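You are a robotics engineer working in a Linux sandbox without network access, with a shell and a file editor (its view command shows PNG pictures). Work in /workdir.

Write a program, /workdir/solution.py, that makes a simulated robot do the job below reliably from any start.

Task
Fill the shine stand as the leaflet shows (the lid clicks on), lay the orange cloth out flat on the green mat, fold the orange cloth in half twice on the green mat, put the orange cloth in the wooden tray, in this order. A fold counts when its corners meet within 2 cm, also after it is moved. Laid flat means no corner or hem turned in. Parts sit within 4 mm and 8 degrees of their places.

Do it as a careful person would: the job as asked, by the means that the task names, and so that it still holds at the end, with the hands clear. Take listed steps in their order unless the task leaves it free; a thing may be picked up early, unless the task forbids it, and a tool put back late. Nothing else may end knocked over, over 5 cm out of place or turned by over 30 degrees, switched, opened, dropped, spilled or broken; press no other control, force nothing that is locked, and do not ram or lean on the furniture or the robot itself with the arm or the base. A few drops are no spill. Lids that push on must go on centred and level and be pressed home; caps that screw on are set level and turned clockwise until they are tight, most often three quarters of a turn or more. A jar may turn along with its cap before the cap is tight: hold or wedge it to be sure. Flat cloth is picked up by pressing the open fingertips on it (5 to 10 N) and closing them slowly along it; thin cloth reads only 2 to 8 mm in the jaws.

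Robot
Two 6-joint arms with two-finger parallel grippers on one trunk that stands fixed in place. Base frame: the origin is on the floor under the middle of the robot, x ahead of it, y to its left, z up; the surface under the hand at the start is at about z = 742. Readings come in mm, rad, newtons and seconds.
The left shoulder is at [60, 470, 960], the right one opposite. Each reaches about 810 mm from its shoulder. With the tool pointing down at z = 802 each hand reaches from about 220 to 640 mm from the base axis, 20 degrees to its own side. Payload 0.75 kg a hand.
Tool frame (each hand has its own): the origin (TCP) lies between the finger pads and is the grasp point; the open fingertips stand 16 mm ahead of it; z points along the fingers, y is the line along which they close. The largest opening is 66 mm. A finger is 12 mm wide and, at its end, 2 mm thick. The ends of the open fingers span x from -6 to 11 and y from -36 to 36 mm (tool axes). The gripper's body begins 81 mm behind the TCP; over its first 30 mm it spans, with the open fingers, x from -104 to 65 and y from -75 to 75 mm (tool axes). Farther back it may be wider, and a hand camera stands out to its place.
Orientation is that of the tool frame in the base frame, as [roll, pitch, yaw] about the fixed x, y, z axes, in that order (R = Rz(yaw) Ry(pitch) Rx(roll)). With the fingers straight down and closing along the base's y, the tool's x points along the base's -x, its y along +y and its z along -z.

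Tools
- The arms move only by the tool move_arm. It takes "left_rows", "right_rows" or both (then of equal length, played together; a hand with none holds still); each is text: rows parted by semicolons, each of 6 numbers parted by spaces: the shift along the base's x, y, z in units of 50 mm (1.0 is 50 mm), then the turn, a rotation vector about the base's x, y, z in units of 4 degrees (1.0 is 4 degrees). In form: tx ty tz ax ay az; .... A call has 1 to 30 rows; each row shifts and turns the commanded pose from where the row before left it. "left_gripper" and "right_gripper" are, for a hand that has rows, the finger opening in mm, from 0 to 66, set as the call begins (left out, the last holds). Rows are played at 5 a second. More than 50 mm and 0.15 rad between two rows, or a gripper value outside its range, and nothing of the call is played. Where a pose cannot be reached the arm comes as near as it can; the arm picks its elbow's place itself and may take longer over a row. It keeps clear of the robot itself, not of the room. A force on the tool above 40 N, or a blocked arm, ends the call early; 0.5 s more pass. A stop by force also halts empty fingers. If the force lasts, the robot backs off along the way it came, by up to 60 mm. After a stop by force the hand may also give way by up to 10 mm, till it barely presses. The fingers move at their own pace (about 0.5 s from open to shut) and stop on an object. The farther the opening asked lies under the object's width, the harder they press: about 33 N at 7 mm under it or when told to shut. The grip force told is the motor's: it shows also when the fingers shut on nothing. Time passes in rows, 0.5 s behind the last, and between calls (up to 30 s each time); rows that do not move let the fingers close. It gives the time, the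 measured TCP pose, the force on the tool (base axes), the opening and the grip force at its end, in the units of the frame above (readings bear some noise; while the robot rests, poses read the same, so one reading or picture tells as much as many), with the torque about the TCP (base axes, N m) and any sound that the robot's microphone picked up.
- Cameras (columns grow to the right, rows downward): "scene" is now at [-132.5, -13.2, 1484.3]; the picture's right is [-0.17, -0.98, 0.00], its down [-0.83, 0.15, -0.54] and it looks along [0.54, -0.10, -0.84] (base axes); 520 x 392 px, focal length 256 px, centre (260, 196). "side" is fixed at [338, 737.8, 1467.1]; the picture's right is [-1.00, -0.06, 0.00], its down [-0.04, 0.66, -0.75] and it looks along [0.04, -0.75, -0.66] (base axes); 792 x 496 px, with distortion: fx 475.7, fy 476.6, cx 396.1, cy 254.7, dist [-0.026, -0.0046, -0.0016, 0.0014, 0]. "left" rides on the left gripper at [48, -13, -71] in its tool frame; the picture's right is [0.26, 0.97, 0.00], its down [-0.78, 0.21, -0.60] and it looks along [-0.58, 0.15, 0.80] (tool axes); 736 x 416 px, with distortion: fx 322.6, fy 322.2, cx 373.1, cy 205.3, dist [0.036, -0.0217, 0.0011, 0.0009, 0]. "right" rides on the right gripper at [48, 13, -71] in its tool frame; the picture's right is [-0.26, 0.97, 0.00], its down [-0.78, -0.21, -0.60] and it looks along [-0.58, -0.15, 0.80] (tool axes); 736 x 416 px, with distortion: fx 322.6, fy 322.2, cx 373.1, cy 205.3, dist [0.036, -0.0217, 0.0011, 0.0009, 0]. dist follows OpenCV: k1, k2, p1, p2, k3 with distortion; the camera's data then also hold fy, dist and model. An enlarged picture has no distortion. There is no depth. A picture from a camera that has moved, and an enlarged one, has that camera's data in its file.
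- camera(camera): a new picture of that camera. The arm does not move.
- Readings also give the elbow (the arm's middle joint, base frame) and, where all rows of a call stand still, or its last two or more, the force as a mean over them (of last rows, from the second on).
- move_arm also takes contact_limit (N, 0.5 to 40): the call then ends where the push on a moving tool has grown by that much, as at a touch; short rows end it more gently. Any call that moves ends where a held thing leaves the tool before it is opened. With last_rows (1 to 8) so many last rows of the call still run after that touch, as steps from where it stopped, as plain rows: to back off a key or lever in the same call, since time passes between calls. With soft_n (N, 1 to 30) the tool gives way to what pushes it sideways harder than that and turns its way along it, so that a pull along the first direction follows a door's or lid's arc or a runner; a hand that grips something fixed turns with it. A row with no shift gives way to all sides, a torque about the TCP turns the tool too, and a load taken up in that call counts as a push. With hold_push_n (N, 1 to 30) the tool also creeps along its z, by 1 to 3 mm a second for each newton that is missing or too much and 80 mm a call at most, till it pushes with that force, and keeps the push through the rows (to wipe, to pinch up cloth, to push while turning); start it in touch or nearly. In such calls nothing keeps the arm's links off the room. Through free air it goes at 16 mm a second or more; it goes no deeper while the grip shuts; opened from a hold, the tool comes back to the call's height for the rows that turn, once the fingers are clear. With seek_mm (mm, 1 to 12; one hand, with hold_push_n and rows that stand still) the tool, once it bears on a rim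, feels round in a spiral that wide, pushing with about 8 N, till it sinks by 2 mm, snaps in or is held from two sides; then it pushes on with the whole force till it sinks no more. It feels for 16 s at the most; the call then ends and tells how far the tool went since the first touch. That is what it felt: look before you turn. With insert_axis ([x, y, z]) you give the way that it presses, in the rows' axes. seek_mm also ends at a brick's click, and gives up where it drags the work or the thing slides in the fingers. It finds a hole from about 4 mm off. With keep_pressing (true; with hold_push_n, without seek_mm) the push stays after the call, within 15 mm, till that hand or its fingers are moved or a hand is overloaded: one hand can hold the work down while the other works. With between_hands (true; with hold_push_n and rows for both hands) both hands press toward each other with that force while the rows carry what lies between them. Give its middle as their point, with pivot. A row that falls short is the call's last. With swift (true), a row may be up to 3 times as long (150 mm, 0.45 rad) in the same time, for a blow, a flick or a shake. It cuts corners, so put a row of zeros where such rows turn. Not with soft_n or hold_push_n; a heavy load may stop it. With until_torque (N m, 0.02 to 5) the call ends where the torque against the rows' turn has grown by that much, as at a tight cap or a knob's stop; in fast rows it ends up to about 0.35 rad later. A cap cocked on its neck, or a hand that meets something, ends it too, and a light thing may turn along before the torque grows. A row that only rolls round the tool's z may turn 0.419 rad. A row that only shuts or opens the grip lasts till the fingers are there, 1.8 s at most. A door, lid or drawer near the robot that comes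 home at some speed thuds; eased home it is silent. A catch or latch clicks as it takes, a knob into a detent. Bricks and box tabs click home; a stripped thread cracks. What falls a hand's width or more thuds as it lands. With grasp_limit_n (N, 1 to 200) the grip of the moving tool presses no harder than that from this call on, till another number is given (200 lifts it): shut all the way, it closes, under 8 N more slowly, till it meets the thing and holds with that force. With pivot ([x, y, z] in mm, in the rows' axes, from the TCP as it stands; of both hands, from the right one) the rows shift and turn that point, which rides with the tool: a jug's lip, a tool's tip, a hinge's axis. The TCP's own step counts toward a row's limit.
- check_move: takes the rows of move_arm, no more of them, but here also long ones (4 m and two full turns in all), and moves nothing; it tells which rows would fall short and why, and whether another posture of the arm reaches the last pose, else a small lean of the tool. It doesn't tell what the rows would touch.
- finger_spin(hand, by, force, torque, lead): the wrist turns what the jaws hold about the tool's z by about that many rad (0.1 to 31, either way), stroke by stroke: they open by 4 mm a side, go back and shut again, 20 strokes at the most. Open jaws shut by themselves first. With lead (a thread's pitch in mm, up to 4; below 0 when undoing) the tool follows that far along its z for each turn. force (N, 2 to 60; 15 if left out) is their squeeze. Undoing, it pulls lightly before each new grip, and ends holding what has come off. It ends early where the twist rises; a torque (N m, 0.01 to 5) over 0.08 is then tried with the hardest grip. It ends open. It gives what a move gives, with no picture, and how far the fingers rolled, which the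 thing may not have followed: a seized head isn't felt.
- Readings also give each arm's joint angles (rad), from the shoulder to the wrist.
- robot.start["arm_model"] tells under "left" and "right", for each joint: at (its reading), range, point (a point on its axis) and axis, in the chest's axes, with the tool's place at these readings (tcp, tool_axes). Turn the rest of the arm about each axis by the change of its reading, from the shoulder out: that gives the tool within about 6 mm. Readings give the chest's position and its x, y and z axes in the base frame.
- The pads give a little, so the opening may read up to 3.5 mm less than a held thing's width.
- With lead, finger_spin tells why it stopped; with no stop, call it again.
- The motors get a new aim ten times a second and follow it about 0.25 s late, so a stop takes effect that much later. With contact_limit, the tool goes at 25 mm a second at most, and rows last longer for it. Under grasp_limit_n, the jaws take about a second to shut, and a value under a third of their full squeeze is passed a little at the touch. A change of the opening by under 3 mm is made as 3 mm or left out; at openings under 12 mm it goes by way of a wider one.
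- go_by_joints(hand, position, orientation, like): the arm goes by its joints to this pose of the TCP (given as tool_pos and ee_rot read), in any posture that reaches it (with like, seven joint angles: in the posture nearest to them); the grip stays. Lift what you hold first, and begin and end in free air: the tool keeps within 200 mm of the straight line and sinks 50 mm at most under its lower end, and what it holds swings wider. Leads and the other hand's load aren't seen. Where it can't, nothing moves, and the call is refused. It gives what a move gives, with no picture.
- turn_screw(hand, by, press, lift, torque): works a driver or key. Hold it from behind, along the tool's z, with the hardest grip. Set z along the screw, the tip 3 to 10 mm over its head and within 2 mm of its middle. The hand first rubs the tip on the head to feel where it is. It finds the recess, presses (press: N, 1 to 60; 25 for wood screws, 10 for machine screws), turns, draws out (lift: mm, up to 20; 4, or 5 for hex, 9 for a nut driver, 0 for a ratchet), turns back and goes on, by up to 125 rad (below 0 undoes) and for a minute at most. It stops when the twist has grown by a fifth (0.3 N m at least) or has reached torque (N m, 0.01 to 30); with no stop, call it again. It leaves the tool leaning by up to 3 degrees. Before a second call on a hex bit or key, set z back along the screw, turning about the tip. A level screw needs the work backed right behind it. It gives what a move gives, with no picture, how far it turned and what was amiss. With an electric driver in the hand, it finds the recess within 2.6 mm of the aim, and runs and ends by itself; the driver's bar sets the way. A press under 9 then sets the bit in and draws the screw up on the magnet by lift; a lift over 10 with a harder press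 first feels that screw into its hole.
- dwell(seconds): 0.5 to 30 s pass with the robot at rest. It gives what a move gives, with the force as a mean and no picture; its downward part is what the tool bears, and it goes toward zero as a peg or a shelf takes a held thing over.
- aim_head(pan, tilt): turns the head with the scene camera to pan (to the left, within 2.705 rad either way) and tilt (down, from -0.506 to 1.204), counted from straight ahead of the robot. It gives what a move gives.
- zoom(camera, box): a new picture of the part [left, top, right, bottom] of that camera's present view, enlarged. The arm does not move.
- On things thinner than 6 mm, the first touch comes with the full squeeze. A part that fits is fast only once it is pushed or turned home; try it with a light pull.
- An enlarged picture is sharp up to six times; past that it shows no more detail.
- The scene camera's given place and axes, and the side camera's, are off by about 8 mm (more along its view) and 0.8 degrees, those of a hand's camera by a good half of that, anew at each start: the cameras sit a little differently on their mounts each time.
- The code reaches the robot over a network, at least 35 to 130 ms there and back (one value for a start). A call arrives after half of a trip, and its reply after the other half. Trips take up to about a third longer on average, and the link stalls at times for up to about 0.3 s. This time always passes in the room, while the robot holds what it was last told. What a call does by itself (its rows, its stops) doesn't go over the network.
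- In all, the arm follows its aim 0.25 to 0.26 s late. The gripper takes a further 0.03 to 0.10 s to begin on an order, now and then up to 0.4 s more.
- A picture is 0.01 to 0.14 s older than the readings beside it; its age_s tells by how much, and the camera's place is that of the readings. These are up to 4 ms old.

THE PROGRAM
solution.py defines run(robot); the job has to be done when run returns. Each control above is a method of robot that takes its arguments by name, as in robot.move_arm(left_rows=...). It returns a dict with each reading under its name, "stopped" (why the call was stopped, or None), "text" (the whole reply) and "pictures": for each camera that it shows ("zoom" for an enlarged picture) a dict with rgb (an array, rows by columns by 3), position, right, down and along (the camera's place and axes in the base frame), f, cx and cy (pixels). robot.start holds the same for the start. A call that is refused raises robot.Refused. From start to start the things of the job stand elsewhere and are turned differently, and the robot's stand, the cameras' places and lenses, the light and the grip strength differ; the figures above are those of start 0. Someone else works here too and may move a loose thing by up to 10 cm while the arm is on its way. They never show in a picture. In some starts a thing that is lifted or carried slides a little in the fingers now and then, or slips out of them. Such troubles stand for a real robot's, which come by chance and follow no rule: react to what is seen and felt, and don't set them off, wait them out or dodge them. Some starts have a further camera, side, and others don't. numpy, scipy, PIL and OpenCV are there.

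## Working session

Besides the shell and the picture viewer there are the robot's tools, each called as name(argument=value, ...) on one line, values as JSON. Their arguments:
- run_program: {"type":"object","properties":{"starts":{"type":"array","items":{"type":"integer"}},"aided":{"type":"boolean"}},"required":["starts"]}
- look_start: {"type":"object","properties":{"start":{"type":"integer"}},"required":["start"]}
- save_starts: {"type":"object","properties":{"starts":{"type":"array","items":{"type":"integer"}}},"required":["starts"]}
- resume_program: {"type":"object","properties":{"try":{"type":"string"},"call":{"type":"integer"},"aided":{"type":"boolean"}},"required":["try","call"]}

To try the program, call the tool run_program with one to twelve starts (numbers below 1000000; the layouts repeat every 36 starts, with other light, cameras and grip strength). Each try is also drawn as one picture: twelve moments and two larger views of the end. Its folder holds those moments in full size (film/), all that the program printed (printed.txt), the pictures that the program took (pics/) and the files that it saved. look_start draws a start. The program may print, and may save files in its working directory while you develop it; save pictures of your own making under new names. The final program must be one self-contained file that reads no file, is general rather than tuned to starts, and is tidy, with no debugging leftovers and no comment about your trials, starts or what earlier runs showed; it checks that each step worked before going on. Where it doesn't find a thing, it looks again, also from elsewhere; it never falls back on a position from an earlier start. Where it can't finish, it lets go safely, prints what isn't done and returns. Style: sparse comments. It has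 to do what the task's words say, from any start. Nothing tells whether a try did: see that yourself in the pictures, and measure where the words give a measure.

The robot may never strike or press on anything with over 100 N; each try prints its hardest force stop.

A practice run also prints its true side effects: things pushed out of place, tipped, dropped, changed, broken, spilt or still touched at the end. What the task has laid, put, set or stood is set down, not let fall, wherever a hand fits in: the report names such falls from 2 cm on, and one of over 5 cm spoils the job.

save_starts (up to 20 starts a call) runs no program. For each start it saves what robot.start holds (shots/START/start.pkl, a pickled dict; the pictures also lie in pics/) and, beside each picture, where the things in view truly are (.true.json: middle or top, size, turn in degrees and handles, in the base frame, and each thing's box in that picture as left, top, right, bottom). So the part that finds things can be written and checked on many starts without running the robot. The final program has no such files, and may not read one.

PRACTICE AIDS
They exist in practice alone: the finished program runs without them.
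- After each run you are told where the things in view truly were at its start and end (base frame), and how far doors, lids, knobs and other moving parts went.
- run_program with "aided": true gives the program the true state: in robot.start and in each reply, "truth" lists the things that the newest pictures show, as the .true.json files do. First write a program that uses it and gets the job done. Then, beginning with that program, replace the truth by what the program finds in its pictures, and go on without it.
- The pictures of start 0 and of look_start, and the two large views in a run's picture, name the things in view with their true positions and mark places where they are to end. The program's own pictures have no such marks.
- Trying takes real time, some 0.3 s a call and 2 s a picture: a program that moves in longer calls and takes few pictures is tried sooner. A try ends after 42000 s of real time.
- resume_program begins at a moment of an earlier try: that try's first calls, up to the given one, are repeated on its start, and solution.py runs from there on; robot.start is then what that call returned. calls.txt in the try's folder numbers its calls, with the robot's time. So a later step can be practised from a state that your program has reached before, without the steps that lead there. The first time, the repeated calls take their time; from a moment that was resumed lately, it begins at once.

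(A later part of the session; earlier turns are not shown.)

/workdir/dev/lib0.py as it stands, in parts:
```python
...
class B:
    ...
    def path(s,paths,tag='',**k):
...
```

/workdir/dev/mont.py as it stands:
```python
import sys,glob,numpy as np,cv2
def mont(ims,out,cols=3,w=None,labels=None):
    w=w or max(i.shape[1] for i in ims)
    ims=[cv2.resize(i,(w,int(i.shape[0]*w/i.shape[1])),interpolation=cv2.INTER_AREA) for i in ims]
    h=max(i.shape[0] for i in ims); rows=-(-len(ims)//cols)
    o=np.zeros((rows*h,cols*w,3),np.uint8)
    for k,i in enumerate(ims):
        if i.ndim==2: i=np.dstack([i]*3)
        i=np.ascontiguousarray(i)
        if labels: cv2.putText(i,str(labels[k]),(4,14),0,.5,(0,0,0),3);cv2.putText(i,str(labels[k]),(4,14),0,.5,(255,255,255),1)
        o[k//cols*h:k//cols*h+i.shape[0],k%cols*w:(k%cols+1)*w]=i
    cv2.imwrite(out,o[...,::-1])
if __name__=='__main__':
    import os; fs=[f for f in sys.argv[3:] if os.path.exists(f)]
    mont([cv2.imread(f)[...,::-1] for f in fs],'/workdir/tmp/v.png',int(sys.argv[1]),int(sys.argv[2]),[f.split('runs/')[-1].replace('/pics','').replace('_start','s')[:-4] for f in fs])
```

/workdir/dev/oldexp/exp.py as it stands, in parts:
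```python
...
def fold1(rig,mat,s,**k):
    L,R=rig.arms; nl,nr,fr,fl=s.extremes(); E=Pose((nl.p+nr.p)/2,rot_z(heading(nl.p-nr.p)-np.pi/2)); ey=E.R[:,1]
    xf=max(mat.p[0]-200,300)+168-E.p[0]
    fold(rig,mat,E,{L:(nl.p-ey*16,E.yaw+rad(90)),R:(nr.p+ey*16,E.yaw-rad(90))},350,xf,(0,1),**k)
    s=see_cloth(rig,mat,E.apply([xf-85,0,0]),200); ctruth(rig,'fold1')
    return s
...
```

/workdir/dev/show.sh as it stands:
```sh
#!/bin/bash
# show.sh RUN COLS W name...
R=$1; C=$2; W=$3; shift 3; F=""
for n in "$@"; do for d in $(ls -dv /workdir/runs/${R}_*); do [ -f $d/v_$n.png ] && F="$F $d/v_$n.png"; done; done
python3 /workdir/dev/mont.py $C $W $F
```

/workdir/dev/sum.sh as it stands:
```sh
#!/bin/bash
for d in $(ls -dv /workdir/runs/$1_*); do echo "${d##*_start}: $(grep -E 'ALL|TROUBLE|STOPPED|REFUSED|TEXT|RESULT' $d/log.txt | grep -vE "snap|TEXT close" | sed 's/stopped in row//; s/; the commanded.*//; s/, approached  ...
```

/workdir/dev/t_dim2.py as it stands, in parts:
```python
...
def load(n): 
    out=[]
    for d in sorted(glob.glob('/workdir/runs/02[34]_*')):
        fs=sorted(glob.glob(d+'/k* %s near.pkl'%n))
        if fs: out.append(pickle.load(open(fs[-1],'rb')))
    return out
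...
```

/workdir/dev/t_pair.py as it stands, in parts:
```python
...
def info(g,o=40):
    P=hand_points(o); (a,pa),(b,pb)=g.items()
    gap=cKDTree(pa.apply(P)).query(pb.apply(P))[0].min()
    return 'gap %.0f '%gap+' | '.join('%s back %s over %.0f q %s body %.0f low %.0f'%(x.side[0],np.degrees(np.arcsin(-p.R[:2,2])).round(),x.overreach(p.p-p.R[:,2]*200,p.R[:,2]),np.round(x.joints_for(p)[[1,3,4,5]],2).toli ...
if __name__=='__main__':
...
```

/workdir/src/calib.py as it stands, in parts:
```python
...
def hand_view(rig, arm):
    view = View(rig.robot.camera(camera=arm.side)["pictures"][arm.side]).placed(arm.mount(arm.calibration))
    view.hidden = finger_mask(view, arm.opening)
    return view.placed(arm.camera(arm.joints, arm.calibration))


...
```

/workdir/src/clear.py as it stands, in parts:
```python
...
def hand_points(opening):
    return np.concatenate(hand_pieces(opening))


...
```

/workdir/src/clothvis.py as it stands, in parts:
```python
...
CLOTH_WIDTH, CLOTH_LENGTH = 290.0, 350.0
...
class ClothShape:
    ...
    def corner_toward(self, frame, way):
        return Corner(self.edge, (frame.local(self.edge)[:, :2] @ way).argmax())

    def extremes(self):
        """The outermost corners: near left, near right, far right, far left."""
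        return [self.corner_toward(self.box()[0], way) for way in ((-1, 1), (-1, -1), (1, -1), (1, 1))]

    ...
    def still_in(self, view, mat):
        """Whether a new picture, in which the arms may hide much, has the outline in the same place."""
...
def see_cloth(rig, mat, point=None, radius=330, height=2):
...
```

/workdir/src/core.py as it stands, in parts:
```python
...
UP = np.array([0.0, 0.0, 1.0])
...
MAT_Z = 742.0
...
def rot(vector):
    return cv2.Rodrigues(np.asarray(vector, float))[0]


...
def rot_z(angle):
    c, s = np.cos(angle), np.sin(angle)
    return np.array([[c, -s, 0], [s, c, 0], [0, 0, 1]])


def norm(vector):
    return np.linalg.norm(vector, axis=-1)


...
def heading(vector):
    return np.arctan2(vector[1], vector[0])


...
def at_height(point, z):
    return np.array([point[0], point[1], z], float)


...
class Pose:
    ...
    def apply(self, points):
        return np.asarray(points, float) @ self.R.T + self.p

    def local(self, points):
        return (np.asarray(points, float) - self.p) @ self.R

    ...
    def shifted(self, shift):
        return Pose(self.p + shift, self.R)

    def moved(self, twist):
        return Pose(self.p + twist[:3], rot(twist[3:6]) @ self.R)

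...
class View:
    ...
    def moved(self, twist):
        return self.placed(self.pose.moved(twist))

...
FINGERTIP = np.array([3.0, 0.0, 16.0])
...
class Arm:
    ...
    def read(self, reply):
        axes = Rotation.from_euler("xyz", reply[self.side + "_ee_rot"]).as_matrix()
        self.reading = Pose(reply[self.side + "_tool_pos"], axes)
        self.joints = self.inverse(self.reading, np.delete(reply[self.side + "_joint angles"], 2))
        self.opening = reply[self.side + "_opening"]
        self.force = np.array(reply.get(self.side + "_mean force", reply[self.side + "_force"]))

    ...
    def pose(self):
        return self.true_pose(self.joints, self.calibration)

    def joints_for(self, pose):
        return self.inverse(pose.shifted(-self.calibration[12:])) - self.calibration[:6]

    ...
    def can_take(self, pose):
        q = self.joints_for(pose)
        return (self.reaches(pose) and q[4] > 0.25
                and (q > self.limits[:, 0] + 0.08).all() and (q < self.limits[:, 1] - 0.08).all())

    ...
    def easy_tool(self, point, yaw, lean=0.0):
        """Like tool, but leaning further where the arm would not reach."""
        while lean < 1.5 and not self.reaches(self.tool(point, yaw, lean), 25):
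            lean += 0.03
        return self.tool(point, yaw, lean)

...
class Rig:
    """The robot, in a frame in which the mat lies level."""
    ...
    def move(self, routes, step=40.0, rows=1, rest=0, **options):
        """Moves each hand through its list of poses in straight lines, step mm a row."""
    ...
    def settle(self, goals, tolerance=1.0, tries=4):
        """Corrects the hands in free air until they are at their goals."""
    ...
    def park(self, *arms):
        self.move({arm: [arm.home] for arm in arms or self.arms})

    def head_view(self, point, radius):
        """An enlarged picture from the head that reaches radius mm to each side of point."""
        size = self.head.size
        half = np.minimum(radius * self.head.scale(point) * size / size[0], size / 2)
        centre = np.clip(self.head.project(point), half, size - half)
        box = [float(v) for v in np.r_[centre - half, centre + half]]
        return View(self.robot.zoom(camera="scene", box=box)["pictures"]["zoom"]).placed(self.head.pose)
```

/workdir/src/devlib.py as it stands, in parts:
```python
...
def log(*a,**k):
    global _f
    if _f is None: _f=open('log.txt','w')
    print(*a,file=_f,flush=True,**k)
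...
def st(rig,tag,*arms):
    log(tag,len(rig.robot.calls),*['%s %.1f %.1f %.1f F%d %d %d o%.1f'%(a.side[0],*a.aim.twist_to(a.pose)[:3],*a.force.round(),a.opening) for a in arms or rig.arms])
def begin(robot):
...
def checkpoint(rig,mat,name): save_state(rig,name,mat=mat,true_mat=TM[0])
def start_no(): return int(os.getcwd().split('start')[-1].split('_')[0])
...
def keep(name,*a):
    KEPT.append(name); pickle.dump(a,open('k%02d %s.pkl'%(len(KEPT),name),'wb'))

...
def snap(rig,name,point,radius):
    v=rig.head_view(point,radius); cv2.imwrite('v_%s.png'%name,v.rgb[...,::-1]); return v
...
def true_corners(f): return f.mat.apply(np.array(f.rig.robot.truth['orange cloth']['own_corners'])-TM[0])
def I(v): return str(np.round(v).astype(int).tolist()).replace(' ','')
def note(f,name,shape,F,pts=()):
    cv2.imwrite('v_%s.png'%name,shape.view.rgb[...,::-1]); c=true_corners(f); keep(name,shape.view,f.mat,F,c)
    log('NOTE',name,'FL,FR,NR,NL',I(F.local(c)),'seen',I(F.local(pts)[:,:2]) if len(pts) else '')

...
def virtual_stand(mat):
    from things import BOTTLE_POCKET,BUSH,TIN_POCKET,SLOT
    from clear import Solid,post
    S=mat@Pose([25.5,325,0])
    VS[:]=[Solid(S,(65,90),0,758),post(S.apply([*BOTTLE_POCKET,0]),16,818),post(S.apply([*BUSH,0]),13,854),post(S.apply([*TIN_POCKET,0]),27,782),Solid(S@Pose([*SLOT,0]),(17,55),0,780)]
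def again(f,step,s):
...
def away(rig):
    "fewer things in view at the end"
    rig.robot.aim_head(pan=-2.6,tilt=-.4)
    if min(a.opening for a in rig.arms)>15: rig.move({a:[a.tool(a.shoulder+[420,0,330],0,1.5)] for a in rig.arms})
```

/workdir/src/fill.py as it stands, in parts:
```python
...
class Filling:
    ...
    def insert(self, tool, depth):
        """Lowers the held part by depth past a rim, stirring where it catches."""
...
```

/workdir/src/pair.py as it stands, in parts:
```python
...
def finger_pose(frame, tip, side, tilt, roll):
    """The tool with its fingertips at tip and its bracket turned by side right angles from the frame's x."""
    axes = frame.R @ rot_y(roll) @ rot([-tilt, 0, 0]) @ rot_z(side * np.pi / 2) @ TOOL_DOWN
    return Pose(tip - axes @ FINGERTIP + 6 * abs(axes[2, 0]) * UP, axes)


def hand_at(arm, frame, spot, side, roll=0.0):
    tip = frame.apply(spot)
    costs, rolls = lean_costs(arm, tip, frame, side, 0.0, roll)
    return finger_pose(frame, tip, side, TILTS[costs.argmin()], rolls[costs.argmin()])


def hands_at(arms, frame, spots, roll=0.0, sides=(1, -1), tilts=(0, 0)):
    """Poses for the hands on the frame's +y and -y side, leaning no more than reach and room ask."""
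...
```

View /workdir/tmp/v.png

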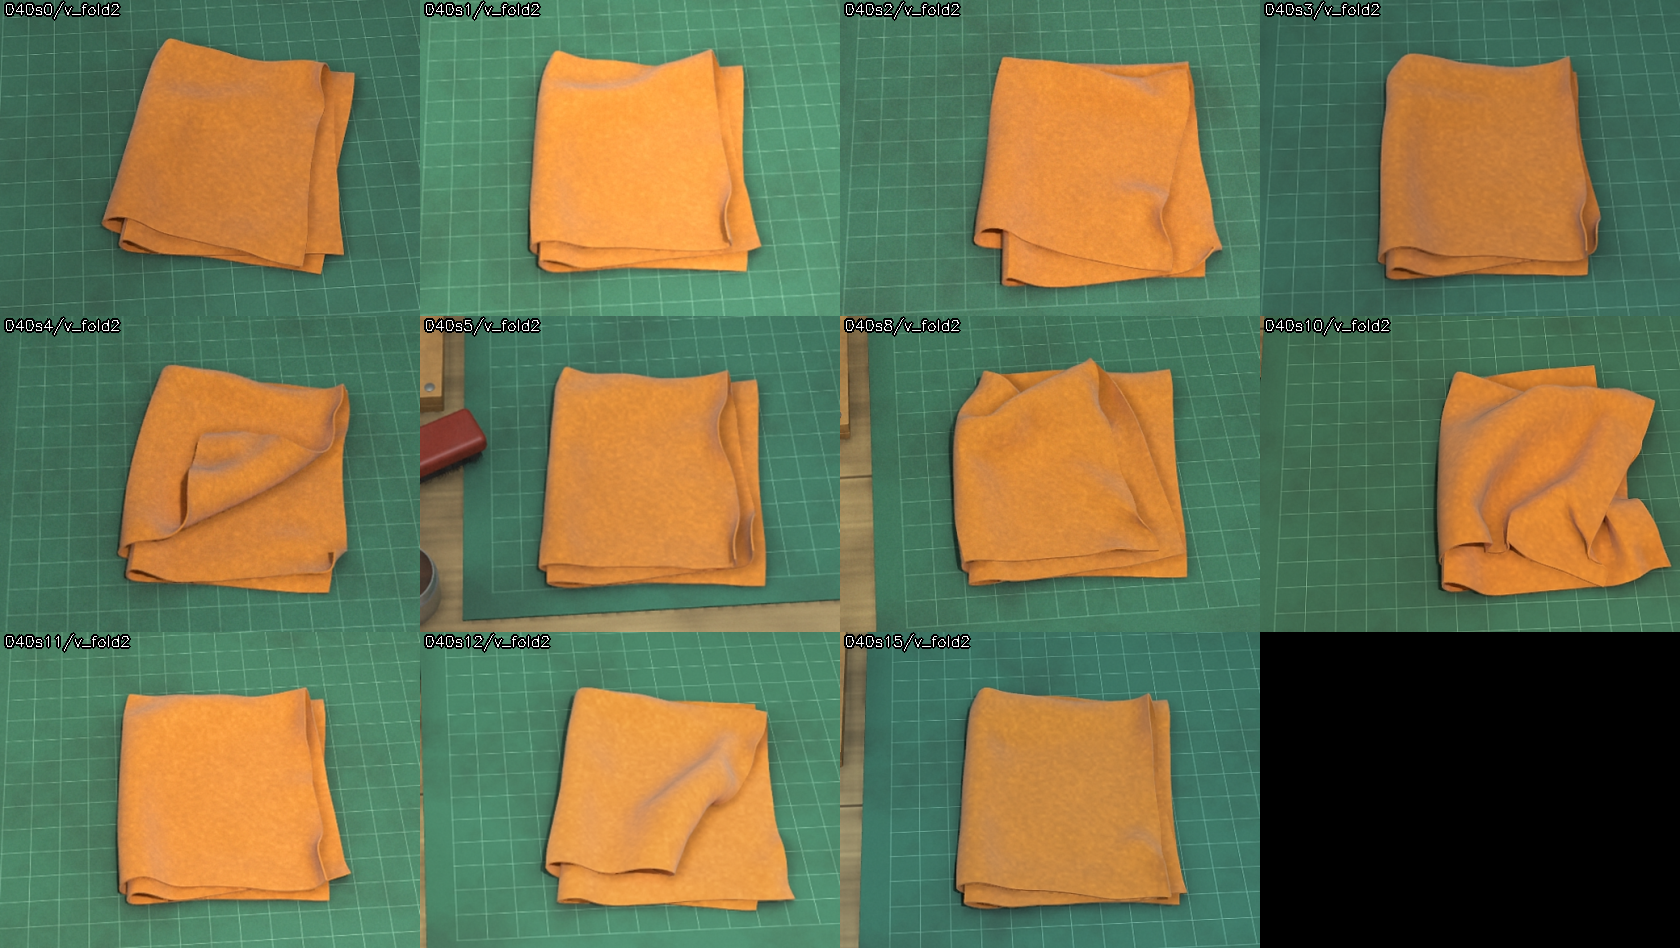

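```bash
cd /workdir && cp src/cloth.py dev/cloth_m2.py
cat > src/cloth.py <<'E'
from devlib import *
from calib import *
from clothvis import *
from things import *
from pair import *

# ---------------------------------------------------------------- handling the cloth

BITE, INSET = 36.0, 16.0  # how much cloth a pinch takes up, and how far from a corner it is made
HOLDING = 0.8  # least jaw reading with cloth between the fingers
SCOOP = np.radians(42)  # the least slope at which the hand clears the mat
P = dict(dy=-12, turn=-1, over=1, roll1=35, second=(275, 60), wall=-4, o=48, o2=22, roll=-2, force=12, deep=15, inboard=40)  # DEV


class Mishap(Trouble):
    """Something that a new attempt may put right."""


def hem_frame(a, b):
    """The frame between two points, with a on its +y side."""
    return Pose(at_height((a + b) / 2, MAT_Z), rot_z(heading(a - b) - np.pi / 2))


def touching(arm, tip, yaw):
    axes = arm.easy_tool(tip + FINGERTIP[2] * UP, yaw).R
    return Pose(tip - axes @ FINGERTIP + 6 * abs(axes[2, 0]) * UP, axes)


def scooping(frame, spot, roll=0.0, opening=0.0, slope=SCOOP):
    """The hand pointing along the frame's y and down, with its lower fingertip at spot."""
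    axes = frame.R @ rot([-np.pi / 2 - slope, 0, 0])
    rolled = axes @ rot_z(roll)
    return Pose(frame.apply(spot) - rolled @ FINGERTIP - opening / 2 * axes[:, 1], rolled)


class Hem:
    """An edge of the cloth between the two hands; the x of its frames points into the cloth."""

    def __init__(self, rig, span):
        self.rig, self.span = rig, span

    def at(self, frame, x, z, roll=0.0, wider=0.0):
        half = (self.span + wider) / 2
        return hands_at(self.rig.arms, frame, [[x, half, z], [x, -half, z]], np.radians(roll))

    def go(self, *stations, **options):
        go(self.rig, *stations, **options)

    def carry(self, frame, *places, **options):
        carry(self.rig, *(self.at(frame, *place) for place in places), **options)

    def leave(self, frame, x):
        self.go(self.at(frame, x, 70), self.at(frame, x, 150, wider=40), step=25)
        self.rig.park()


def go(rig, *stations, **options):
    if not rig.move({arm: [station[arm] for station in stations] for arm in stations[0]}, **options):
        raise Mishap("a move was cut short")


def carry(rig, *stations, **options):
    go(rig, *stations, **options)
    if min(arm.opening for arm in stations[0]) < HOLDING:
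        raise Mishap("the cloth slipped out of the fingers")


def raised(station, height):
    return {arm: pose.shifted(height * UP) for arm, pose in station.items()}


class Folding:
    def __init__(self, rig, mat):
        self.rig, self.mat = rig, mat
        self.left, self.right = rig.arms
        Rig.tc = lambda _: true_corners(self)  # DEV

    def see(self, point=None, radius=330, height=2):
        return see_cloth(self.rig, self.mat, point, radius, height)

    def press(self, shape, station, force):
        """Sets the fingertips on the cloth, unless it has been moved."""
        rig = self.rig
        go(rig, raised(station, 16))
        rig.settle(raised(station, 14), 1.5, 3)
        if shape and not shape.still_in(rig.head_view(shape.centre, 260), self.mat):
            raise Mishap("the cloth was moved")
        go(rig, station, step=5, free=False)
        go(rig, station, rows=2, push=-force * UP)

    def pinch(self, shape, station, force=7.0):
        self.press(shape, station, force)
        go(self.rig, station, rows=2, push=-force * UP, grip=0, grasp_limit_n=200)
        try:
            carry(self.rig, raised(station, 33), step=15)
        except Mishap:
            raise Mishap("the pinch missed")
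        finally: st(self.rig, 'lift', *station)  # DEV

    def spread(self, shape):
        """Lifts the cloth by its two near corners and lays it down from the far end."""
        rig, mat = self.rig, self.mat
        corners = [corner for corner in shape.corners if corner.angle < 2 and corner.bluntness < 5]
        pairs = [(a, b) for a in corners for b in corners if 230 < (b.index - a.index) % len(shape.edge) < 340]
        pair = min(pairs, key=lambda pair: pair[0].p[0] + pair[1].p[0] - pair[0].p[1] + pair[1].p[1])
        grips = {}
        for arm, corner, side in zip(rig.arms, pair, (1, -1)):
            frame = Pose(corner.p, rot_z(corner.inward + side * np.pi / 4))
            grips[arm] = hand_at(arm, frame, [BITE / 2 - 2, -side * INSET, 1.5], side)
        go(rig, raised(grips, 110), grip=BITE + 4)
        self.pinch(shape, grips)
        hem = Hem(rig, CLOTH_WIDTH - 2 * INSET - 4)
        remote = np.interp(norm((mat.p - self.left.shoulder)[:2]), [720, 790], [0, 1])
        frame = mat @ Pose([max(-222 + 17 * remote, 247 - mat.p[0]), -3, 0], rot_z(0.17 * remote))
        start = frame @ Pose([0, 12, 0])
        aside = start.local(self.left.shoulder) - [0, hem.span / 2, 0]
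        far = min(392, aside[0] + np.sqrt(790 ** 2 - aside[1] ** 2))
        hem.carry(start, (170, 200), (230, 350), (far, 346), step=30, rest=7)
        hem.go(hem.at(start, far, 329), hem.at(start, far - 60, 274), hem.at(frame, 66, 40), step=25)
        hem.carry(frame, (41, 12), step=20)
        hem.carry(frame, (BITE, 1.5), rows=2, free=False)
        hem.go(hem.at(frame, BITE, 1.5), push=-3 * UP)
        hem.go(hem.at(frame, 12, 1.5), grip=44, rows=2, push=-3 * UP)
        hem.leave(frame, 12)
        return self.see()

    def fold_once(self, shape):
        """Lifts the near hem, lays the far one down in front, and brings the near one back onto it."""
        left, right = (corner.p for corner in shape.extremes()[:2])
        frame, hem, x = hem_frame(left, right), Hem(self.rig, norm(left - right) - 2 * INSET), BITE / 2 - 2
        hem.go(hem.at(frame, x, 150, wider=60), hem.at(frame, x, 70, wider=10), grip=BITE + 4)
        self.pinch(shape, hem.at(frame, x, 1.5))
        hem.span -= 3
        hem.carry(frame, (110, 170), (130, 300), (120, 352), step=30)
        place = Pose([360, min(-60, self.mat.p[1] + 50), MAT_Z], self.mat.R)
        hang, half = CLOTH_LENGTH - BITE, CLOTH_LENGTH / 2
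        hem.carry(place, (-85, hang + 40), step=30, rest=5)
        # The hanging hem is brushed along the mat, so that it cannot tuck under.
        hem.carry(place, (-85, hang + 24), (33, hang - 25), (half + 8, hang - half + 12), step=25, rest=2)
        laid = self.see(place.p, 200)
        ends = [laid.corner_toward(place, (-1, side)).p for side in (1, -1)]
        note(self, 'lay1', laid, place, ends)  # DEV
        frame = hem_frame(*ends) @ Pose([-P['over'], P['dy'], 0], rot_z(np.radians(P['turn'])))
        hem.carry(frame, (120, 108), (79, 76, 17), (50, 44, 35), step=18)
        hem.carry(frame, (28, 16.5, 35), step=8)
        hem.go(hem.at(frame, 28, 16.5, 35), grip=44)
        hem.go({arm: arm.aim.shifted(-35 * arm.aim.R[:, 2]) for arm in self.rig.arms}, step=12)
        hem.leave(frame, 40)
        return self.see(place.apply([60, 0, 0]), 210, 4)

    def turn(self, shape):
        """Slides the folded cloth round under two fingertips till its hems lie to the right."""
        rig, mat = self.rig, self.mat
        left, right = (corner.p for corner in shape.extremes()[:2])
        half = np.array([148, 88, 0])
        start = Pose(left, rot_z(heading(right - left))) @ Pose(half)
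        near = max(290, mat.p[0] - 248)
        goal = at_height([near, min(-90, mat.p[1] + 37)], MAT_Z) + half

        def on(part):
            axes = rot_z(start.yaw * (1 - part))
            reach = np.abs(axes) @ half
            x, y, _ = start.p + part * (goal - start.p)
            frame = Pose([max(x, near + reach[0]), min(y, mat.p[1] + 222 - reach[1]), MAT_Z], axes) if part else start
            return {arm: touching(arm, frame.apply([*spot, 3] - half), frame.yaw + np.pi / 4)
                    for arm, spot in zip(rig.arms, ((26, 28), P['second']))}

        go(rig, raised(on(0), 120), grip=0)
        self.press(shape, on(0), 6)
        go(rig, *map(on, np.linspace(0, 1, 25)[1:]), push=-6 * UP, rest=1)
        go(rig, raised(on(1), 20), raised(on(1), 120), step=20)
        rig.park()
        return self.see(goal, 230, 3)

    def scoop(self, shape, corner):
        """Takes all layers at a corner by their faces, while the other hand pushes them up into an arch."""
        rig, left, right = self.rig, self.left, self.right
        x, force = P['wall'] + P['o'] / 2, P['force']
        helper = {left: finger_pose(corner, corner.apply([x, P['inboard'], 1]), 1, np.radians(28), np.radians(P['roll']))}
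        go(rig, {**raised(helper, 120), right: scooping(corner, [x, -70, 140], 0, 40)}, grip={left: P['o'], right: 40})
        go(rig, {**raised(helper, 30), right: scooping(corner, [x, -32, 12], 0, 40)})
        self.press(shape, helper, force)
        log('helper', I(corner.local(left.pose.apply([FINGERTIP + [0, k * P['o'] / 2, 0] for k in (1, -1)])) * 10))  # DEV
        go(rig, helper, push=-force * UP, grip=P['o2'], grasp_limit_n=200)
        rig.settle({right: scooping(corner, [x, -20, 5], 0, 40)}, 1.0, 3)
        self.dev('arch', corner)  # DEV
        go(rig, {right: scooping(corner, [x, P['deep'], 4], 0, 40)}, step=8, rest=1)
        self.dev('in', corner)  # DEV
        go(rig, {right: scooping(corner, [x, P['deep'], 6])}, rows=2, grip=0, grasp_limit_n=200)
        go(rig, raised(helper, 6), grip=P['o2'] + 8)
        go(rig, {left: helper[left].shifted(corner.R @ [0, 30, 50])}, step=15)
        self.dev('shut', corner)  # DEV
        return x

    def dev(self, name, frame):  # DEV
        view = hand_view(self.rig, self.right); cv2.imwrite('v_%s.png' % name, view.rgb[..., ::-1]); keep(name, view, frame, true_corners(self), self.right.pose)  # DEV
        log('TR', name, I(frame.local(true_corners(self))), 'tip', I(frame.local(self.right.pose.apply(FINGERTIP))), [round(a.opening, 1) for a in self.rig.arms])  # DEV

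    def fold_again(self, shape):
        """Turns the near half over onto the far one."""
        rig, left, right = self.rig, self.left, self.right
        spine, near, far, _ = (corner.p for corner in shape.extremes())
        corner = self.place = Pose(near, rot_z(heading(far - near)))
        x = self.scoop(shape, corner)
        end = corner.local(spine)
        span = end[1] - 20

        def pinching(frame, x, z, y=span - 3, roll=0.0):
            return hand_at(left, frame, [x, y, z], 1, np.radians(roll))

        go(rig, {left: pinching(corner, end[0] + 16, 50, span, -3)}, grip=BITE + 4)
        self.pinch(None, {left: pinching(corner, end[0] + 16, 2, span, -3)}, 9)

        def both(frame, along, z, roll):
            roll = np.radians(roll)
            return {left: pinching(frame, along + 10 * np.cos(roll), max(z - 12 * np.sin(roll), 21)),
                    right: scooping(frame, [along, P['deep'] + 2, z], roll, 0, SCOOP - 0.55 * np.sin(roll) ** 2)}

        middle = norm(far - near) / 2
        carry(rig, both(corner, x + 14, 40, 25), both(corner, x + 56, 88, 60), both(corner, middle, 142 - x, 90), step=18, rest=2)
        laid = self.see(far, 120, 3)
        goal = Pose(laid.corner_toward(corner, (1, -1)).p, corner.R); note(self, 'apex', laid, goal)
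        r = middle - x
        carry(rig, both(goal, -x - 0.55 * r, 0.78 * r, 115), both(goal, -x - 0.27 * r, 0.52 * r, 140),
              both(goal, -x - 0.09 * r, 0.27 * r, 165), both(goal, -x - 3, 16, 180), step=15)
        self.dev('over', goal)  # DEV
        go(rig, {left: left.aim}, grip=26)
        go(rig, {left: pinching(goal, -10, 19)}, {left: pinching(goal, 2, 13)}, {left: pinching(goal, 12, 10)}, step=8, free=False)
        go(rig, {left: pinching(goal, 12, 70)}, step=15)
        rig.park(left)
        rig.settle({right: scooping(goal, [-x, P['deep'] + 2, 8], np.pi)}, 1.0, 3)
        self.dev('set', goal); snap(rig, 'hset', goal.p, 100)  # DEV
        go(rig, {right: scooping(goal, [-x, P['deep'] + 2, 8], np.pi, 16)}, grip=16)
        go(rig, {right: scooping(goal, [-x + 5, -20, 8], np.pi, 16)}, step=6)
        self.dev('out', goal)  # DEV
        go(rig, {right: scooping(goal, [-x, -50, 100], np.pi, 16)})
        rig.park()
        self.place = goal  # DEV
        return self.see(goal.apply([-75, 85, 0]), 170, 6)
E
cat > solution.py <<'E'
import sys; sys.path.insert(0,'/workdir/src')
from cloth import *
A,B,C=dict(),dict(roll=-1,second=(275,120),force=15),dict(wall=12,o=46,o2=22,roll=0,force=15)
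V={2:A,3:B,1:B,15:C,4:C,7:A,5:B,12:A}
def run(robot):
    P.update(V[start_no()]); log('RESULT',*V[start_no()].values())
    try:
        rig,mat=begin(robot); virtual_stand(mat); f=Folding(rig,mat); s=f.see()
        s=again(f,f.spread,s); note(f,'flat',s,mat); checkpoint(rig,mat,'flat')
        s=again(f,f.fold_once,s); note(f,'fold1',s,mat); log('RESULT f1',spread(true_corners(f),1)); checkpoint(rig,mat,'fold1')
        s=again(f,f.turn,s); note(f,'turn',s,mat); log('RESULT turn',spread(true_corners(f),1)); checkpoint(rig,mat,'turn')
        s=f.fold_again(s)
        note(f,'fold2',s,f.place); log('RESULT f2',spread(true_corners(f),2),I(f.place.local(true_corners(f)))); checkpoint(rig,mat,'fold2')
    except Trouble as e: log('TROUBLE',e)
    away(rig)
E
cat > dev/chk.py <<'E'
import sys,pickle; sys.path.insert(0,'/workdir/src')
from cloth import *
rig,ex=pickle.load(open('/workdir/runs/046_start12/fold1.pkl','rb')); L,R=rig.arms
from clear import hand_points
from scipy.spatial import cKDTree
for y0 in (-90,-163):
    C=Pose([297,y0,MAT_Z])
    h=finger_pose(C,C.apply([20,40,1]),1,np.radians(28),0); s=scooping(C,[20,15,4],0,40)
    print('helper',L.can_take(h),L.joints_for(h),'gap',cKDTree(h.apply(hand_points(22))).query(s.apply(hand_points(40)))[0].min(),h.apply(hand_points(22))[:,2].min())
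    for x,z,r in ((20,6,0),(34,40,25),(76,88,60),(148,122,90),(206,100,115),(241,66,140),(265,35,165),(276,8,180)):
        r=np.radians(r); p=scooping(C,[x,17,z],r,0,SCOOP-.55*np.sin(r)**2); q=hand_at(L,C,[x,153,max(z,21)],1)
        pts=p.apply(hand_points(0)[-600:]); print(x,R.can_take(p),R.joints_for(p),'low %.0f minx %.0f'%(pts[:,2].min()-742,pts[:,0].min()),L.can_take(q),q.R[:,2])
E
python3 dev/chk.py; rm -f log.txt
```

```text
helper True [1.  0.8 1.5 0.6 0.5 2.2] gap 2.434105919314007 742.0610568744282
20 True [0.8 0.6 2.1 1.9 0.6 2.1] low 12 minx 204 True [ 0.  0. -1.]
34 True [0.7 0.6 2.1 1.8 0.7 2.6] low 30 minx 218 True [ 0.  0. -1.]
76 False [0.6 0.6 2.  1.9 1.  3.1] low 46 minx 287 True [ 0.  0. -1.]
148 True [ 0.5  0.7  1.8  1.8  1.1 -2.5] low 75 minx 369 True [ 0.  0. -1.]
206 True [ 0.4  0.9  1.5  1.6  1.1 -1.8] low 55 minx 422 True [ 0.1 -0.1 -1. ]
241 True [ 0.4  0.9  1.2  1.3  0.9 -1.1] low 46 minx 467 True [ 0.1 -0.1 -1. ]
265 True [ 0.4  1.1  1.   1.   0.9 -0.4] low 47 minx 495 True [ 0.2 -0.1 -1. ]
276 False [ 0.4  1.2  0.9  0.9  0.9 -0.1] low 34 minx 512 True [ 0.2 -0.2 -0.9]
helper True [1.1 1.  1.  0.4 0.7 2.4] gap 2.4341059193140118 742.0610568744282
20 True [0.6 0.6 2.3 1.8 0.7 2. ] low 12 minx 204 True [ 0.  0. -1.]
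34 True [0.5 0.5 2.3 1.8 0.8 2.5] low 30 minx 218 True [ 0.  0. -1.]
76 False [0.4 0.6 2.2 1.8 1.1 3.1] low 46 minx 287 True [ 0.  0. -1.]
148 True [ 0.3  0.7  1.9  1.7  1.2 -2.5] low 75 minx 369 True [ 0.1 -0.2 -1. ]
206 True [ 0.3  0.8  1.6  1.5  1.2 -1.9] low 55 minx 422 True [ 0.2 -0.2 -0.9]
241 True [ 0.3  0.9  1.4  1.3  1.  -1.2] low 46 minx 467 True [ 0.3 -0.3 -0.9]
265 True [ 0.3  1.   1.2  1.   1.  -0.6] low 47 minx 495 True [ 0.4 -0.3 -0.9]
276 True [ 0.3  1.   1.1  1.   1.  -0.3] low 34 minx 512 False [ 0.4 -0.4 -0.8]
```

```bash
cd /workdir && python3 - <<'E'
s=open('src/cloth.py').read()
s=s.replace("rolled = axes @ rot_z(roll)","rolled = axes @ rot_z(roll + np.pi)")
s=s.replace(", 0, 40)",", 0, 36)").replace("right: 40}","right: 36}").replace("inboard=40","inboard=45")
s=s.replace("min(-90, mat.p[1] + 37)","min(-120, mat.p[1] + 37)")
s=s.replace("0.27 * r, 165), both(goal, -x - 3, 16, 180)","0.27 * r, 158), both(goal, -x - 3, 16, 170)").replace("8], np.pi","8], 2.97").replace("100], np.pi","100], 2.97")
open('src/cloth.py','w').write(s)
s=open('dev/chk.py').read()
s=s.replace("(-90,-163)","(-120,-163)").replace("[20,40,1]","[20,45,1]").replace("0,40)\n","0,36)\n").replace("hand_points(40)","hand_points(36)").replace("8,180","8,170").replace("hand_points(0)[-600:]","np.concatenate(HAND_BODY)").replace("import hand_points","import *")
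open('dev/chk.py','w').write(s)
E
python3 dev/chk.py; rm -f log.txt
```

```text
helper True [1.  0.9 1.3 0.5 0.6 2.3] gap 4.699238906128762 742.0610568744282
20 True [ 0.7  0.6  2.2  1.8  0.6 -1.1] low 12 minx 256 True [ 0.  0. -1.]
34 True [ 0.6  0.6  2.2  1.8  0.7 -0.6] low 26 minx 263 True [ 0.  0. -1.]
76 True [ 0.5  0.6  2.1  1.8  1.1 -0.1] low 14 minx 293 True [ 0.  0. -1.]
148 True [0.4 0.7 1.8 1.8 1.2 0.6] low 29 minx 369 True [ 0. -0. -1.]
206 True [0.4 0.8 1.6 1.6 1.1 1.3] low 19 minx 417 True [ 0.1 -0.1 -1. ]
241 True [0.4 0.9 1.3 1.3 1.  1.9] low 33 minx 436 True [ 0.2 -0.2 -1. ]
265 True [0.4 1.  1.1 1.  0.9 2.6] low 31 minx 447 True [ 0.3 -0.2 -0.9]
276 True [0.4 1.1 1.  1.  0.9 2.8] low 8 minx 458 True [ 0.3 -0.3 -0.9]
helper True [1.1 1.  1.1 0.4 0.7 2.4] gap 4.699238906128762 742.0610568744282
20 True [ 0.6  0.6  2.3  1.8  0.7 -1.1] low 12 minx 256 True [ 0.  0. -1.]
34 True [ 0.5  0.5  2.2  1.7  0.8 -0.7] low 26 minx 263 True [ 0.  0. -1.]
76 True [ 0.4  0.6  2.1  1.7  1.1 -0.1] low 14 minx 293 True [ 0.  0. -1.]
148 True [0.3 0.7 1.9 1.7 1.2 0.6] low 29 minx 369 True [ 0.1 -0.2 -1. ]
206 True [0.3 0.8 1.6 1.5 1.2 1.2] low 19 minx 417 True [ 0.2 -0.2 -0.9]
241 True [0.3 0.9 1.4 1.3 1.  1.9] low 33 minx 436 True [ 0.3 -0.3 -0.9]
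265 True [0.3 0.9 1.2 1.1 1.  2.6] low 31 minx 447 True [ 0.4 -0.3 -0.9]
276 True [0.3 1.  1.1 1.  0.9 2.7] low 8 minx 458 False [ 0.4 -0.4 -0.8]
```

run_program(starts=[1,2,4,5,12,15], aided=true)

```text
start 1: the program ran to its end; ended at 124 s after 80 calls; force stops 0; side effects: sh cloth is still touched; picture: runs/047_start1/film.png
truly, at the start (base frame, mm): small wax tin middle [241.0, 160.0, 754.0], turned 138.0 degrees; white lotion bottle middle [260.0, 334.0, 775.0], turned 57.0 degrees; red shine brush middle [347.0, 161.0, 756.0], turned 128.0 degrees; dauber middle [355.0, 330.0, 797.0], turned -90.0 degrees; blue tin lid middle [252.0, 263.0, 745.0], turned 96.0 degrees; orange cloth middle [457.0, -59.0, 753.0], its own corners [[545.0, 43.0, 744.0], [607.0, -102.0, 743.0], [417.0, -199.0, 743.0], [280.0, 29.0, 743.0]], 52% lying open; green mat top [445.0, -100.0, 742.0], turned -90.0 degrees; wooden tray top [415.0, -450.0, 745.0], turned -90.0 degrees; cork filler middle [410.0, 450.0, 762.0], turned 0.0 degrees; steel shank middle [305.0, 450.0, 762.0], turned 0.0 degrees; dark heel lift middle [410.0, 541.0, 763.0], turned -90.0 degrees; steel toe plate middle [516.0, 538.0, 761.0], turned -90.0 degrees; pale heel lift middle [305.0, 541.0, 763.0], turned -90.0 degrees; pale heel lift middle [410.0, 636.0, 763.0], turned -90.0 degrees; ribbed top piece middle [515.0, 636.0, 763.0], turned -90.0 degrees; dark heel lift middle [305.0, 636.0, 763.0], turned -90.0 degrees
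truly, at the end (base frame, mm): small wax tin middle [241.0, 160.0, 754.0], turned 138.0 degrees; white lotion bottle middle [260.0, 334.0, 775.0], turned 57.0 degrees; red shine brush middle [347.0, 161.0, 756.0], turned 128.0 degrees; dauber middle [355.0, 330.0, 797.0], turned -90.0 degrees; blue tin lid middle [252.0, 263.0, 745.0], turned 96.0 degrees; orange cloth middle [458.0, -53.0, 745.0], its own corners [[298.0, -88.0, 745.0], [576.0, -163.0, 743.0], [588.0, -157.0, 743.0], [299.0, -103.0, 762.0]], 50% lying open; green mat top [445.0, -100.0, 742.0], turned -90.0 degrees; wooden tray top [415.0, -450.0, 745.0], turned -90.0 degrees; wooden tray middle [415.0, -450.0, 753.0], turned -90.0 degrees; steel shank middle [305.0, 450.0, 762.0], turned 0.0 degrees; cork filler middle [410.0, 450.0, 762.0], turned 0.0 degrees; leaflet middle [779.0, 100.0, 873.0], turned -90.0 degrees

start 2: the program ran to its end; ended at 128 s after 83 calls; force stops 0; side effects: sh cloth is still touched; picture: runs/047_start2/film.png
truly, at the start (base frame, mm): small wax tin middle [346.0, 220.0, 754.0], turned -91.0 degrees; white lotion bottle middle [277.0, 337.0, 775.0], turned 16.0 degrees; red shine brush middle [412.0, 205.0, 755.0], turned -93.0 degrees; dauber middle [405.0, 330.0, 797.0], turned -90.0 degrees; blue tin lid middle [487.0, 374.0, 745.0], turned 3.0 degrees; orange cloth middle [465.0, -57.0, 753.0], its own corners [[538.0, 55.0, 744.0], [622.0, -76.0, 743.0], [438.0, -206.0, 743.0], [276.0, 5.0, 743.0]], 52% lying open; green mat top [495.0, -100.0, 742.0], turned -90.0 degrees; wooden tray top [465.0, -450.0, 745.0], turned -90.0 degrees; steel shank middle [355.0, 450.0, 762.0], turned 0.0 degrees; cork filler middle [460.0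, 450.0, 762.0], turned 0.0 degrees
truly, at the end (base frame, mm): small wax tin middle [346.0, 220.0, 754.0], turned -91.0 degrees; white lotion bottle middle [277.0, 337.0, 775.0], turned 16.0 degrees; red shine brush middle [412.0, 205.0, 755.0], turned -93.0 degrees; dauber middle [405.0, 330.0, 797.0], turned -90.0 degrees; blue tin lid middle [487.0, 374.0, 745.0], turned 3.0 degrees; orange cloth middle [446.0, -34.0, 744.0], its own corners [[285.0, -99.0, 751.0], [576.0, -129.0, 743.0], [585.0, -126.0, 745.0], [298.0, -102.0, 750.0]], 50% lying open; green mat top [495.0, -100.0, 742.0], turned -90.0 degrees; wooden tray top [465.0, -450.0, 745.0], turned -90.0 degrees; wooden tray middle [465.0, -450.0, 753.0], turned -90.0 degrees; steel shank middle [355.0, 450.0, 762.0], turned 0.0 degrees; cork filler middle [460.0, 450.0, 762.0], turned 0.0 degrees

start 4: the program ran to its end; ended at 134 s after 83 calls; force stops 0; side effects: sh cloth is still touched; picture: runs/047_start4/film.png
truly, at the start (base frame, mm): small wax tin middle [480.0, 358.0, 754.0], turned 55.0 degrees; white lotion bottle middle [297.0, 305.0, 775.0], turned -129.0 degrees; red shine brush middle [370.0, 193.0, 755.0], turned 87.0 degrees; dauber middle [405.0, 330.0, 797.0], turned -90.0 degrees; blue tin lid middle [298.0, 380.0, 745.0], turned 7.0 degrees; orange cloth middle [519.0, -73.0, 753.0], its own corners [[587.0, 42.0, 745.0], [676.0, -89.0, 743.0], [500.0, -219.0, 743.0], [331.0, -14.0, 743.0]], 52% lying open; green mat top [495.0, -100.0, 742.0], turned -90.0 degrees; wooden tray top [465.0, -450.0, 745.0], turned -90.0 degrees; cork filler middle [460.0, 450.0, 762.0], turned 0.0 degrees; steel shank middle [355.0, 450.0, 762.0], turned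 0.0 degrees; dark heel lift middle [460.0, 541.0, 763.0], turned -90.0 degrees; pale heel lift middle [355.0, 541.0, 763.0], turned -90.0 degrees; steel toe plate middle [566.0, 538.0, 761.0], turned -90.0 degrees
truly, at the end (base frame, mm): small wax tin middle [480.0, 358.0, 754.0], turned 55.0 degrees; white lotion bottle middle [297.0, 305.0, 775.0], turned -129.0 degrees; red shine brush middle [370.0, 193.0, 755.0], turned 87.0 degrees; dauber middle [405.0, 330.0, 797.0], turned -90.0 degrees; blue tin lid middle [298.0, 380.0, 745.0], turned 7.0 degrees; orange cloth middle [444.0, -37.0, 745.0], its own corners [[292.0, -101.0, 751.0], [569.0, -136.0, 743.0], [579.0, -135.0, 744.0], [303.0, -107.0, 757.0]], 50% lying open; green mat top [495.0, -100.0, 742.0], turned -90.0 degrees; wooden tray middle [465.0, -450.0, 753.0], turned -90.0 degrees; steel shank middle [355.0, 450.0, 762.0], turned 0.0 degrees; cork filler middle [460.0, 450.0, 762.0], turned 0.0 degrees

start 5: the program ran to its end; ended at 129 s after 84 calls; force stops 0; side effects: sh cloth is still touched; picture: runs/047_start5/film.png
truly, at the start (base frame, mm): small wax tin middle [346.0, 110.0, 754.0], turned 154.0 degrees; white lotion bottle middle [350.0, 237.0, 775.0], turned -147.0 degrees; red shine brush middle [446.0, 107.0, 756.0], turned 115.0 degrees; dauber middle [455.0, 280.0, 797.0], turned -90.0 degrees; blue tin lid middle [590.0, 302.0, 745.0], turned -35.0 degrees; orange cloth middle [527.0, -128.0, 753.0], its own corners [[588.0, -11.0, 744.0], [685.0, -136.0, 743.0], [512.0, -275.0, 743.0], [336.0, -83.0, 743.0]], 51% lying open; green mat top [545.0, -150.0, 742.0], turned -90.0 degrees; wooden tray top [515.0, -500.0, 745.0], turned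 -90.0 degrees; steel shank middle [405.0, 400.0, 762.0], turned 0.0 degrees; cork filler middle [510.0, 400.0, 762.0], turned 0.0 degrees; pale heel lift middle [405.0, 491.0, 763.0], turned -90.0 degrees
truly, at the end (base frame, mm): small wax tin middle [346.0, 110.0, 754.0], turned 154.0 degrees; white lotion bottle middle [350.0, 237.0, 775.0], turned -147.0 degrees; red shine brush middle [446.0, 107.0, 756.0], turned 115.0 degrees; dauber middle [455.0, 280.0, 797.0], turned -90.0 degrees; blue tin lid middle [590.0, 302.0, 745.0], turned -35.0 degrees; orange cloth middle [452.0, -38.0, 744.0], its own corners [[287.0, -109.0, 741.0], [580.0, -135.0, 743.0], [590.0, -133.0, 743.0], [302.0, -80.0, 742.0]], 52% lying open; green mat top [545.0, -150.0, 742.0], turned -90.0 degrees; wooden tray top [515.0, -500.0, 745.0], turned -90.0 degrees; steel shank middle [405.0, 400.0, 762.0], turned 0.0 degrees; cork filler middle [510.0, 400.0, 762.0], turned 0.0 degrees; wooden tray middle [515.0, -500.0, 753.0], turned -90.0 degrees; pale heel lift middle [405.0, 491.0, 763.0], turned -90.0 degrees

start 12: the program ran to its end; ended at 136 s after 86 calls; force stops 0; side effects: sh cloth is still touched; picture: runs/047_start12/film.png
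truly, at the start (base frame, mm): small wax tin middle [349.0, 92.0, 754.0], turned -71.0 degrees; white lotion bottle middle [372.0, 274.0, 775.0], turned 178.0 degrees; red shine brush middle [445.0, 120.0, 755.0], turned -109.0 degrees; dauber middle [455.0, 230.0, 797.0], turned -90.0 degrees; blue tin lid middle [451.0, 293.0, 745.0], turned 69.0 degrees; orange cloth middle [505.0, -187.0, 753.0], its own corners [[593.0, -87.0, 744.0], [657.0, -232.0, 743.0], [455.0, -328.0, 743.0], [330.0, -96.0, 743.0]], 52% lying open; green mat top [545.0, -200.0, 742.0], turned -90.0 degrees; wooden tray top [515.0, -550.0, 745.0], turned -90.0 degrees; wooden tray middle [515.0, -550.0, 753.0], turned -90.0 degrees; steel shank middle [405.0, 350.0, 762.0], turned 0.0 degrees
truly, at the end (base frame, mm): small wax tin middle [349.0, 92.0, 754.0], turned -71.0 degrees; white lotion bottle middle [372.0, 274.0, 775.0], turned 178.0 degrees; red shine brush middle [445.0, 120.0, 755.0], turned -109.0 degrees; dauber middle [455.0, 230.0, 797.0], turned -90.0 degrees; blue tin lid middle [451.0, 293.0, 745.0], turned 69.0 degrees; orange cloth middle [450.0, -84.0, 744.0], its own corners [[288.0, -153.0, 741.0], [577.0, -183.0, 743.0], [582.0, -182.0, 744.0], [301.0, -122.0, 741.0]], 51% lying open; green mat top [545.0, -200.0, 742.0], turned -90.0 degrees; wooden tray top [515.0, -550.0, 745.0], turned -90.0 degrees; steel shank middle [405.0, 350.0, 762.0], turned 0.0 degrees; cork filler middle [510.0, 350.0, 762.0], turned 0.0 degrees; pale heel lift middle [405.0, 441.0, 763.0], turned -90.0 degrees; wooden tray middle [515.0, -550.0, 753.0], turned -90.0 degrees

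start 15: the program ran to its end; ended at 130 s after 85 calls; force stops 0; side effects: sh cloth is still touched; picture: runs/047_start15/film.png
truly, at the start (base frame, mm): small wax tin middle [305.0, 127.0, 754.0], turned -74.0 degrees; white lotion bottle middle [270.0, 372.0, 775.0], turned -58.0 degrees; red shine brush middle [381.0, 187.0, 755.0], turned 92.0 degrees; dauber middle [405.0, 280.0, 797.0], turned -90.0 degrees; blue tin lid middle [257.0, 281.0, 745.0], turned 35.0 degrees; orange cloth middle [462.0, -176.0, 753.0], its own corners [[552.0, -78.0, 743.0], [613.0, -224.0, 743.0], [409.0, -318.0, 743.0], [289.0, -78.0, 743.0]], 53% lying open; green mat top [495.0, -150.0, 742.0], turned -90.0 degrees; wooden tray top [465.0, -500.0, 745.0], turned -90.0 degrees; steel shank middle [355.0, 400.0, 762.0], turned 0.0 degrees; cork filler middle [460.0, 400.0, 762.0], turned 0.0 degrees; pale heel lift middle [355.0, 491.0, 763.0], turned -90.0 degrees; dark heel lift middle [460.0, 491.0, 763.0], turned -90.0 degrees; steel toe plate middle [566.0, 488.0, 761.0], turned -90.0 degrees
truly, at the end (base frame, mm): small wax tin middle [305.0, 127.0, 754.0], turned -74.0 degrees; white lotion bottle middle [270.0, 372.0, 775.0], turned -58.0 degrees; red shine brush middle [381.0, 187.0, 755.0], turned 92.0 degrees; dauber middle [405.0, 280.0, 797.0], turned -90.0 degrees; blue tin lid middle [257.0, 281.0, 745.0], turned 35.0 degrees; orange cloth middle [453.0, -35.0, 745.0], its own corners [[322.0, -98.0, 755.0], [580.0, -136.0, 743.0], [590.0, -132.0, 743.0], [308.0, -91.0, 746.0]], 49% lying open; green mat top [495.0, -150.0, 742.0], turned -90.0 degrees; wooden tray top [465.0, -500.0, 745.0], turned -90.0 degrees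; steel shank middle [355.0, 400.0, 762.0], turned 0.0 degrees; cork filler middle [460.0, 400.0, 762.0], turned 0.0 degrees; wooden tray middle [465.0, -500.0, 753.0], turned -90.0 degrees; pale heel lift middle [355.0, 491.0, 763.0], turned -90.0 degrees
```

```bash
cd /workdir && dev/sum.sh 047 120; grep -h -E "^(TR|helper)" runs/047_start{2,1,4}/log.txt | cut -c1-150; dev/show.sh 047 6 330 turn arch in shut fold2
```

```text
1: -1 (275, 120) 15|f1 xy 13 3d 14 [[8, -10, 2], [7, -10, 1]]|turn xy 14 3d 14 [[9, 1, 2], [13, 5, 0]]|STOPPED 78  3 (left hand): the held thing left the tool|TROUBLE the pinch missed| 
2: RESULT|f1 xy 11 3d 11 [[5, -9, 3], [1, -8, 1]]|turn xy 10 3d 10 [[8, -2, 1], [9, 3, 2]]|TROUBLE the pinch missed| 
4: 12 46 22 0 15|f1 xy 13 3d 13 [[7, -8, 2], [5, -11, 2]]|turn xy 13 3d 13 [[9, 1, 2], [12, 4, 2]]|TROUBLE the pinch missed| 
5: -1 (275, 120) 15|f1 xy 14 3d 14 [[11, -7, 2], [2, -9, 1]]|turn xy 10 3d 10 [[8, 4, 2], [8, 2, 0]]|TROUBLE the pinch missed| 
12: RESULT|f1 xy 15 3d 15 [[13, -4, 4], [1, -6, 2]]|turn xy 8 3d 8 [[5, 5, 2], [5, 1, 2]]|STOPPED 84  3 (left hand): the held thing left the tool|TROUBLE the pinch missed| 
15: 12 46 22 0 15|f1 xy 13 3d 13 [[7, -10, 2], [6, -9, 1]]|turn xy 13 3d 13 [[10, -2, 1], [11, 5, 0]]|STOPPED 83  3 (left hand): the held thing left the tool|TROUBLE the pinch missed| 
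helper [[-40,446,25],[440,446,43]]
TR arch [[-9,8,1],[282,-10,1],[290,-7,3],[-4,7,10]] tip [21,-9,18] [20.6, 36.0]
TR in [[-13,11,3],[282,-10,1],[290,-7,3],[-3,15,10]] tip [19,27,17] [20.6, 36.0]
TR shut [[-11,9,8],[282,-10,1],[290,-7,3],[3,6,8]] tip [20,17,8] [29.5, 9.4]
TROUBLE the pinch missed
helper [[-36,435,34],[443,431,48]]
TR arch [[4,8,6],[290,-16,1],[301,-8,1],[7,9,10]] tip [20,-7,17] [23.4, 36.0]
TR in [[5,15,2],[290,-16,1],[301,-8,1],[6,14,12]] tip [20,26,17] [23.4, 36.0]
TR shut [[6,21,3],[290,-16,1],[301,-8,1],[10,5,20]] tip [20,17,8] [30.2, 2.9]
TROUBLE the pinch missed
helper [[120,438,30],[580,435,33]]
TR arch [[-3,20,7],[282,-14,1],[292,-9,3],[5,14,13]] tip [36,-5,22] [22.4, 36.0]
TR in [[-3,21,7],[282,-14,1],[292,-9,3],[8,15,11]] tip [36,27,16] [22.4, 36.0]
TR shut [[2,6,10],[281,-14,1],[291,-13,2],[13,1,15]] tip [36,18,6] [30.4, 1.9]
TROUBLE the pinch missed
```

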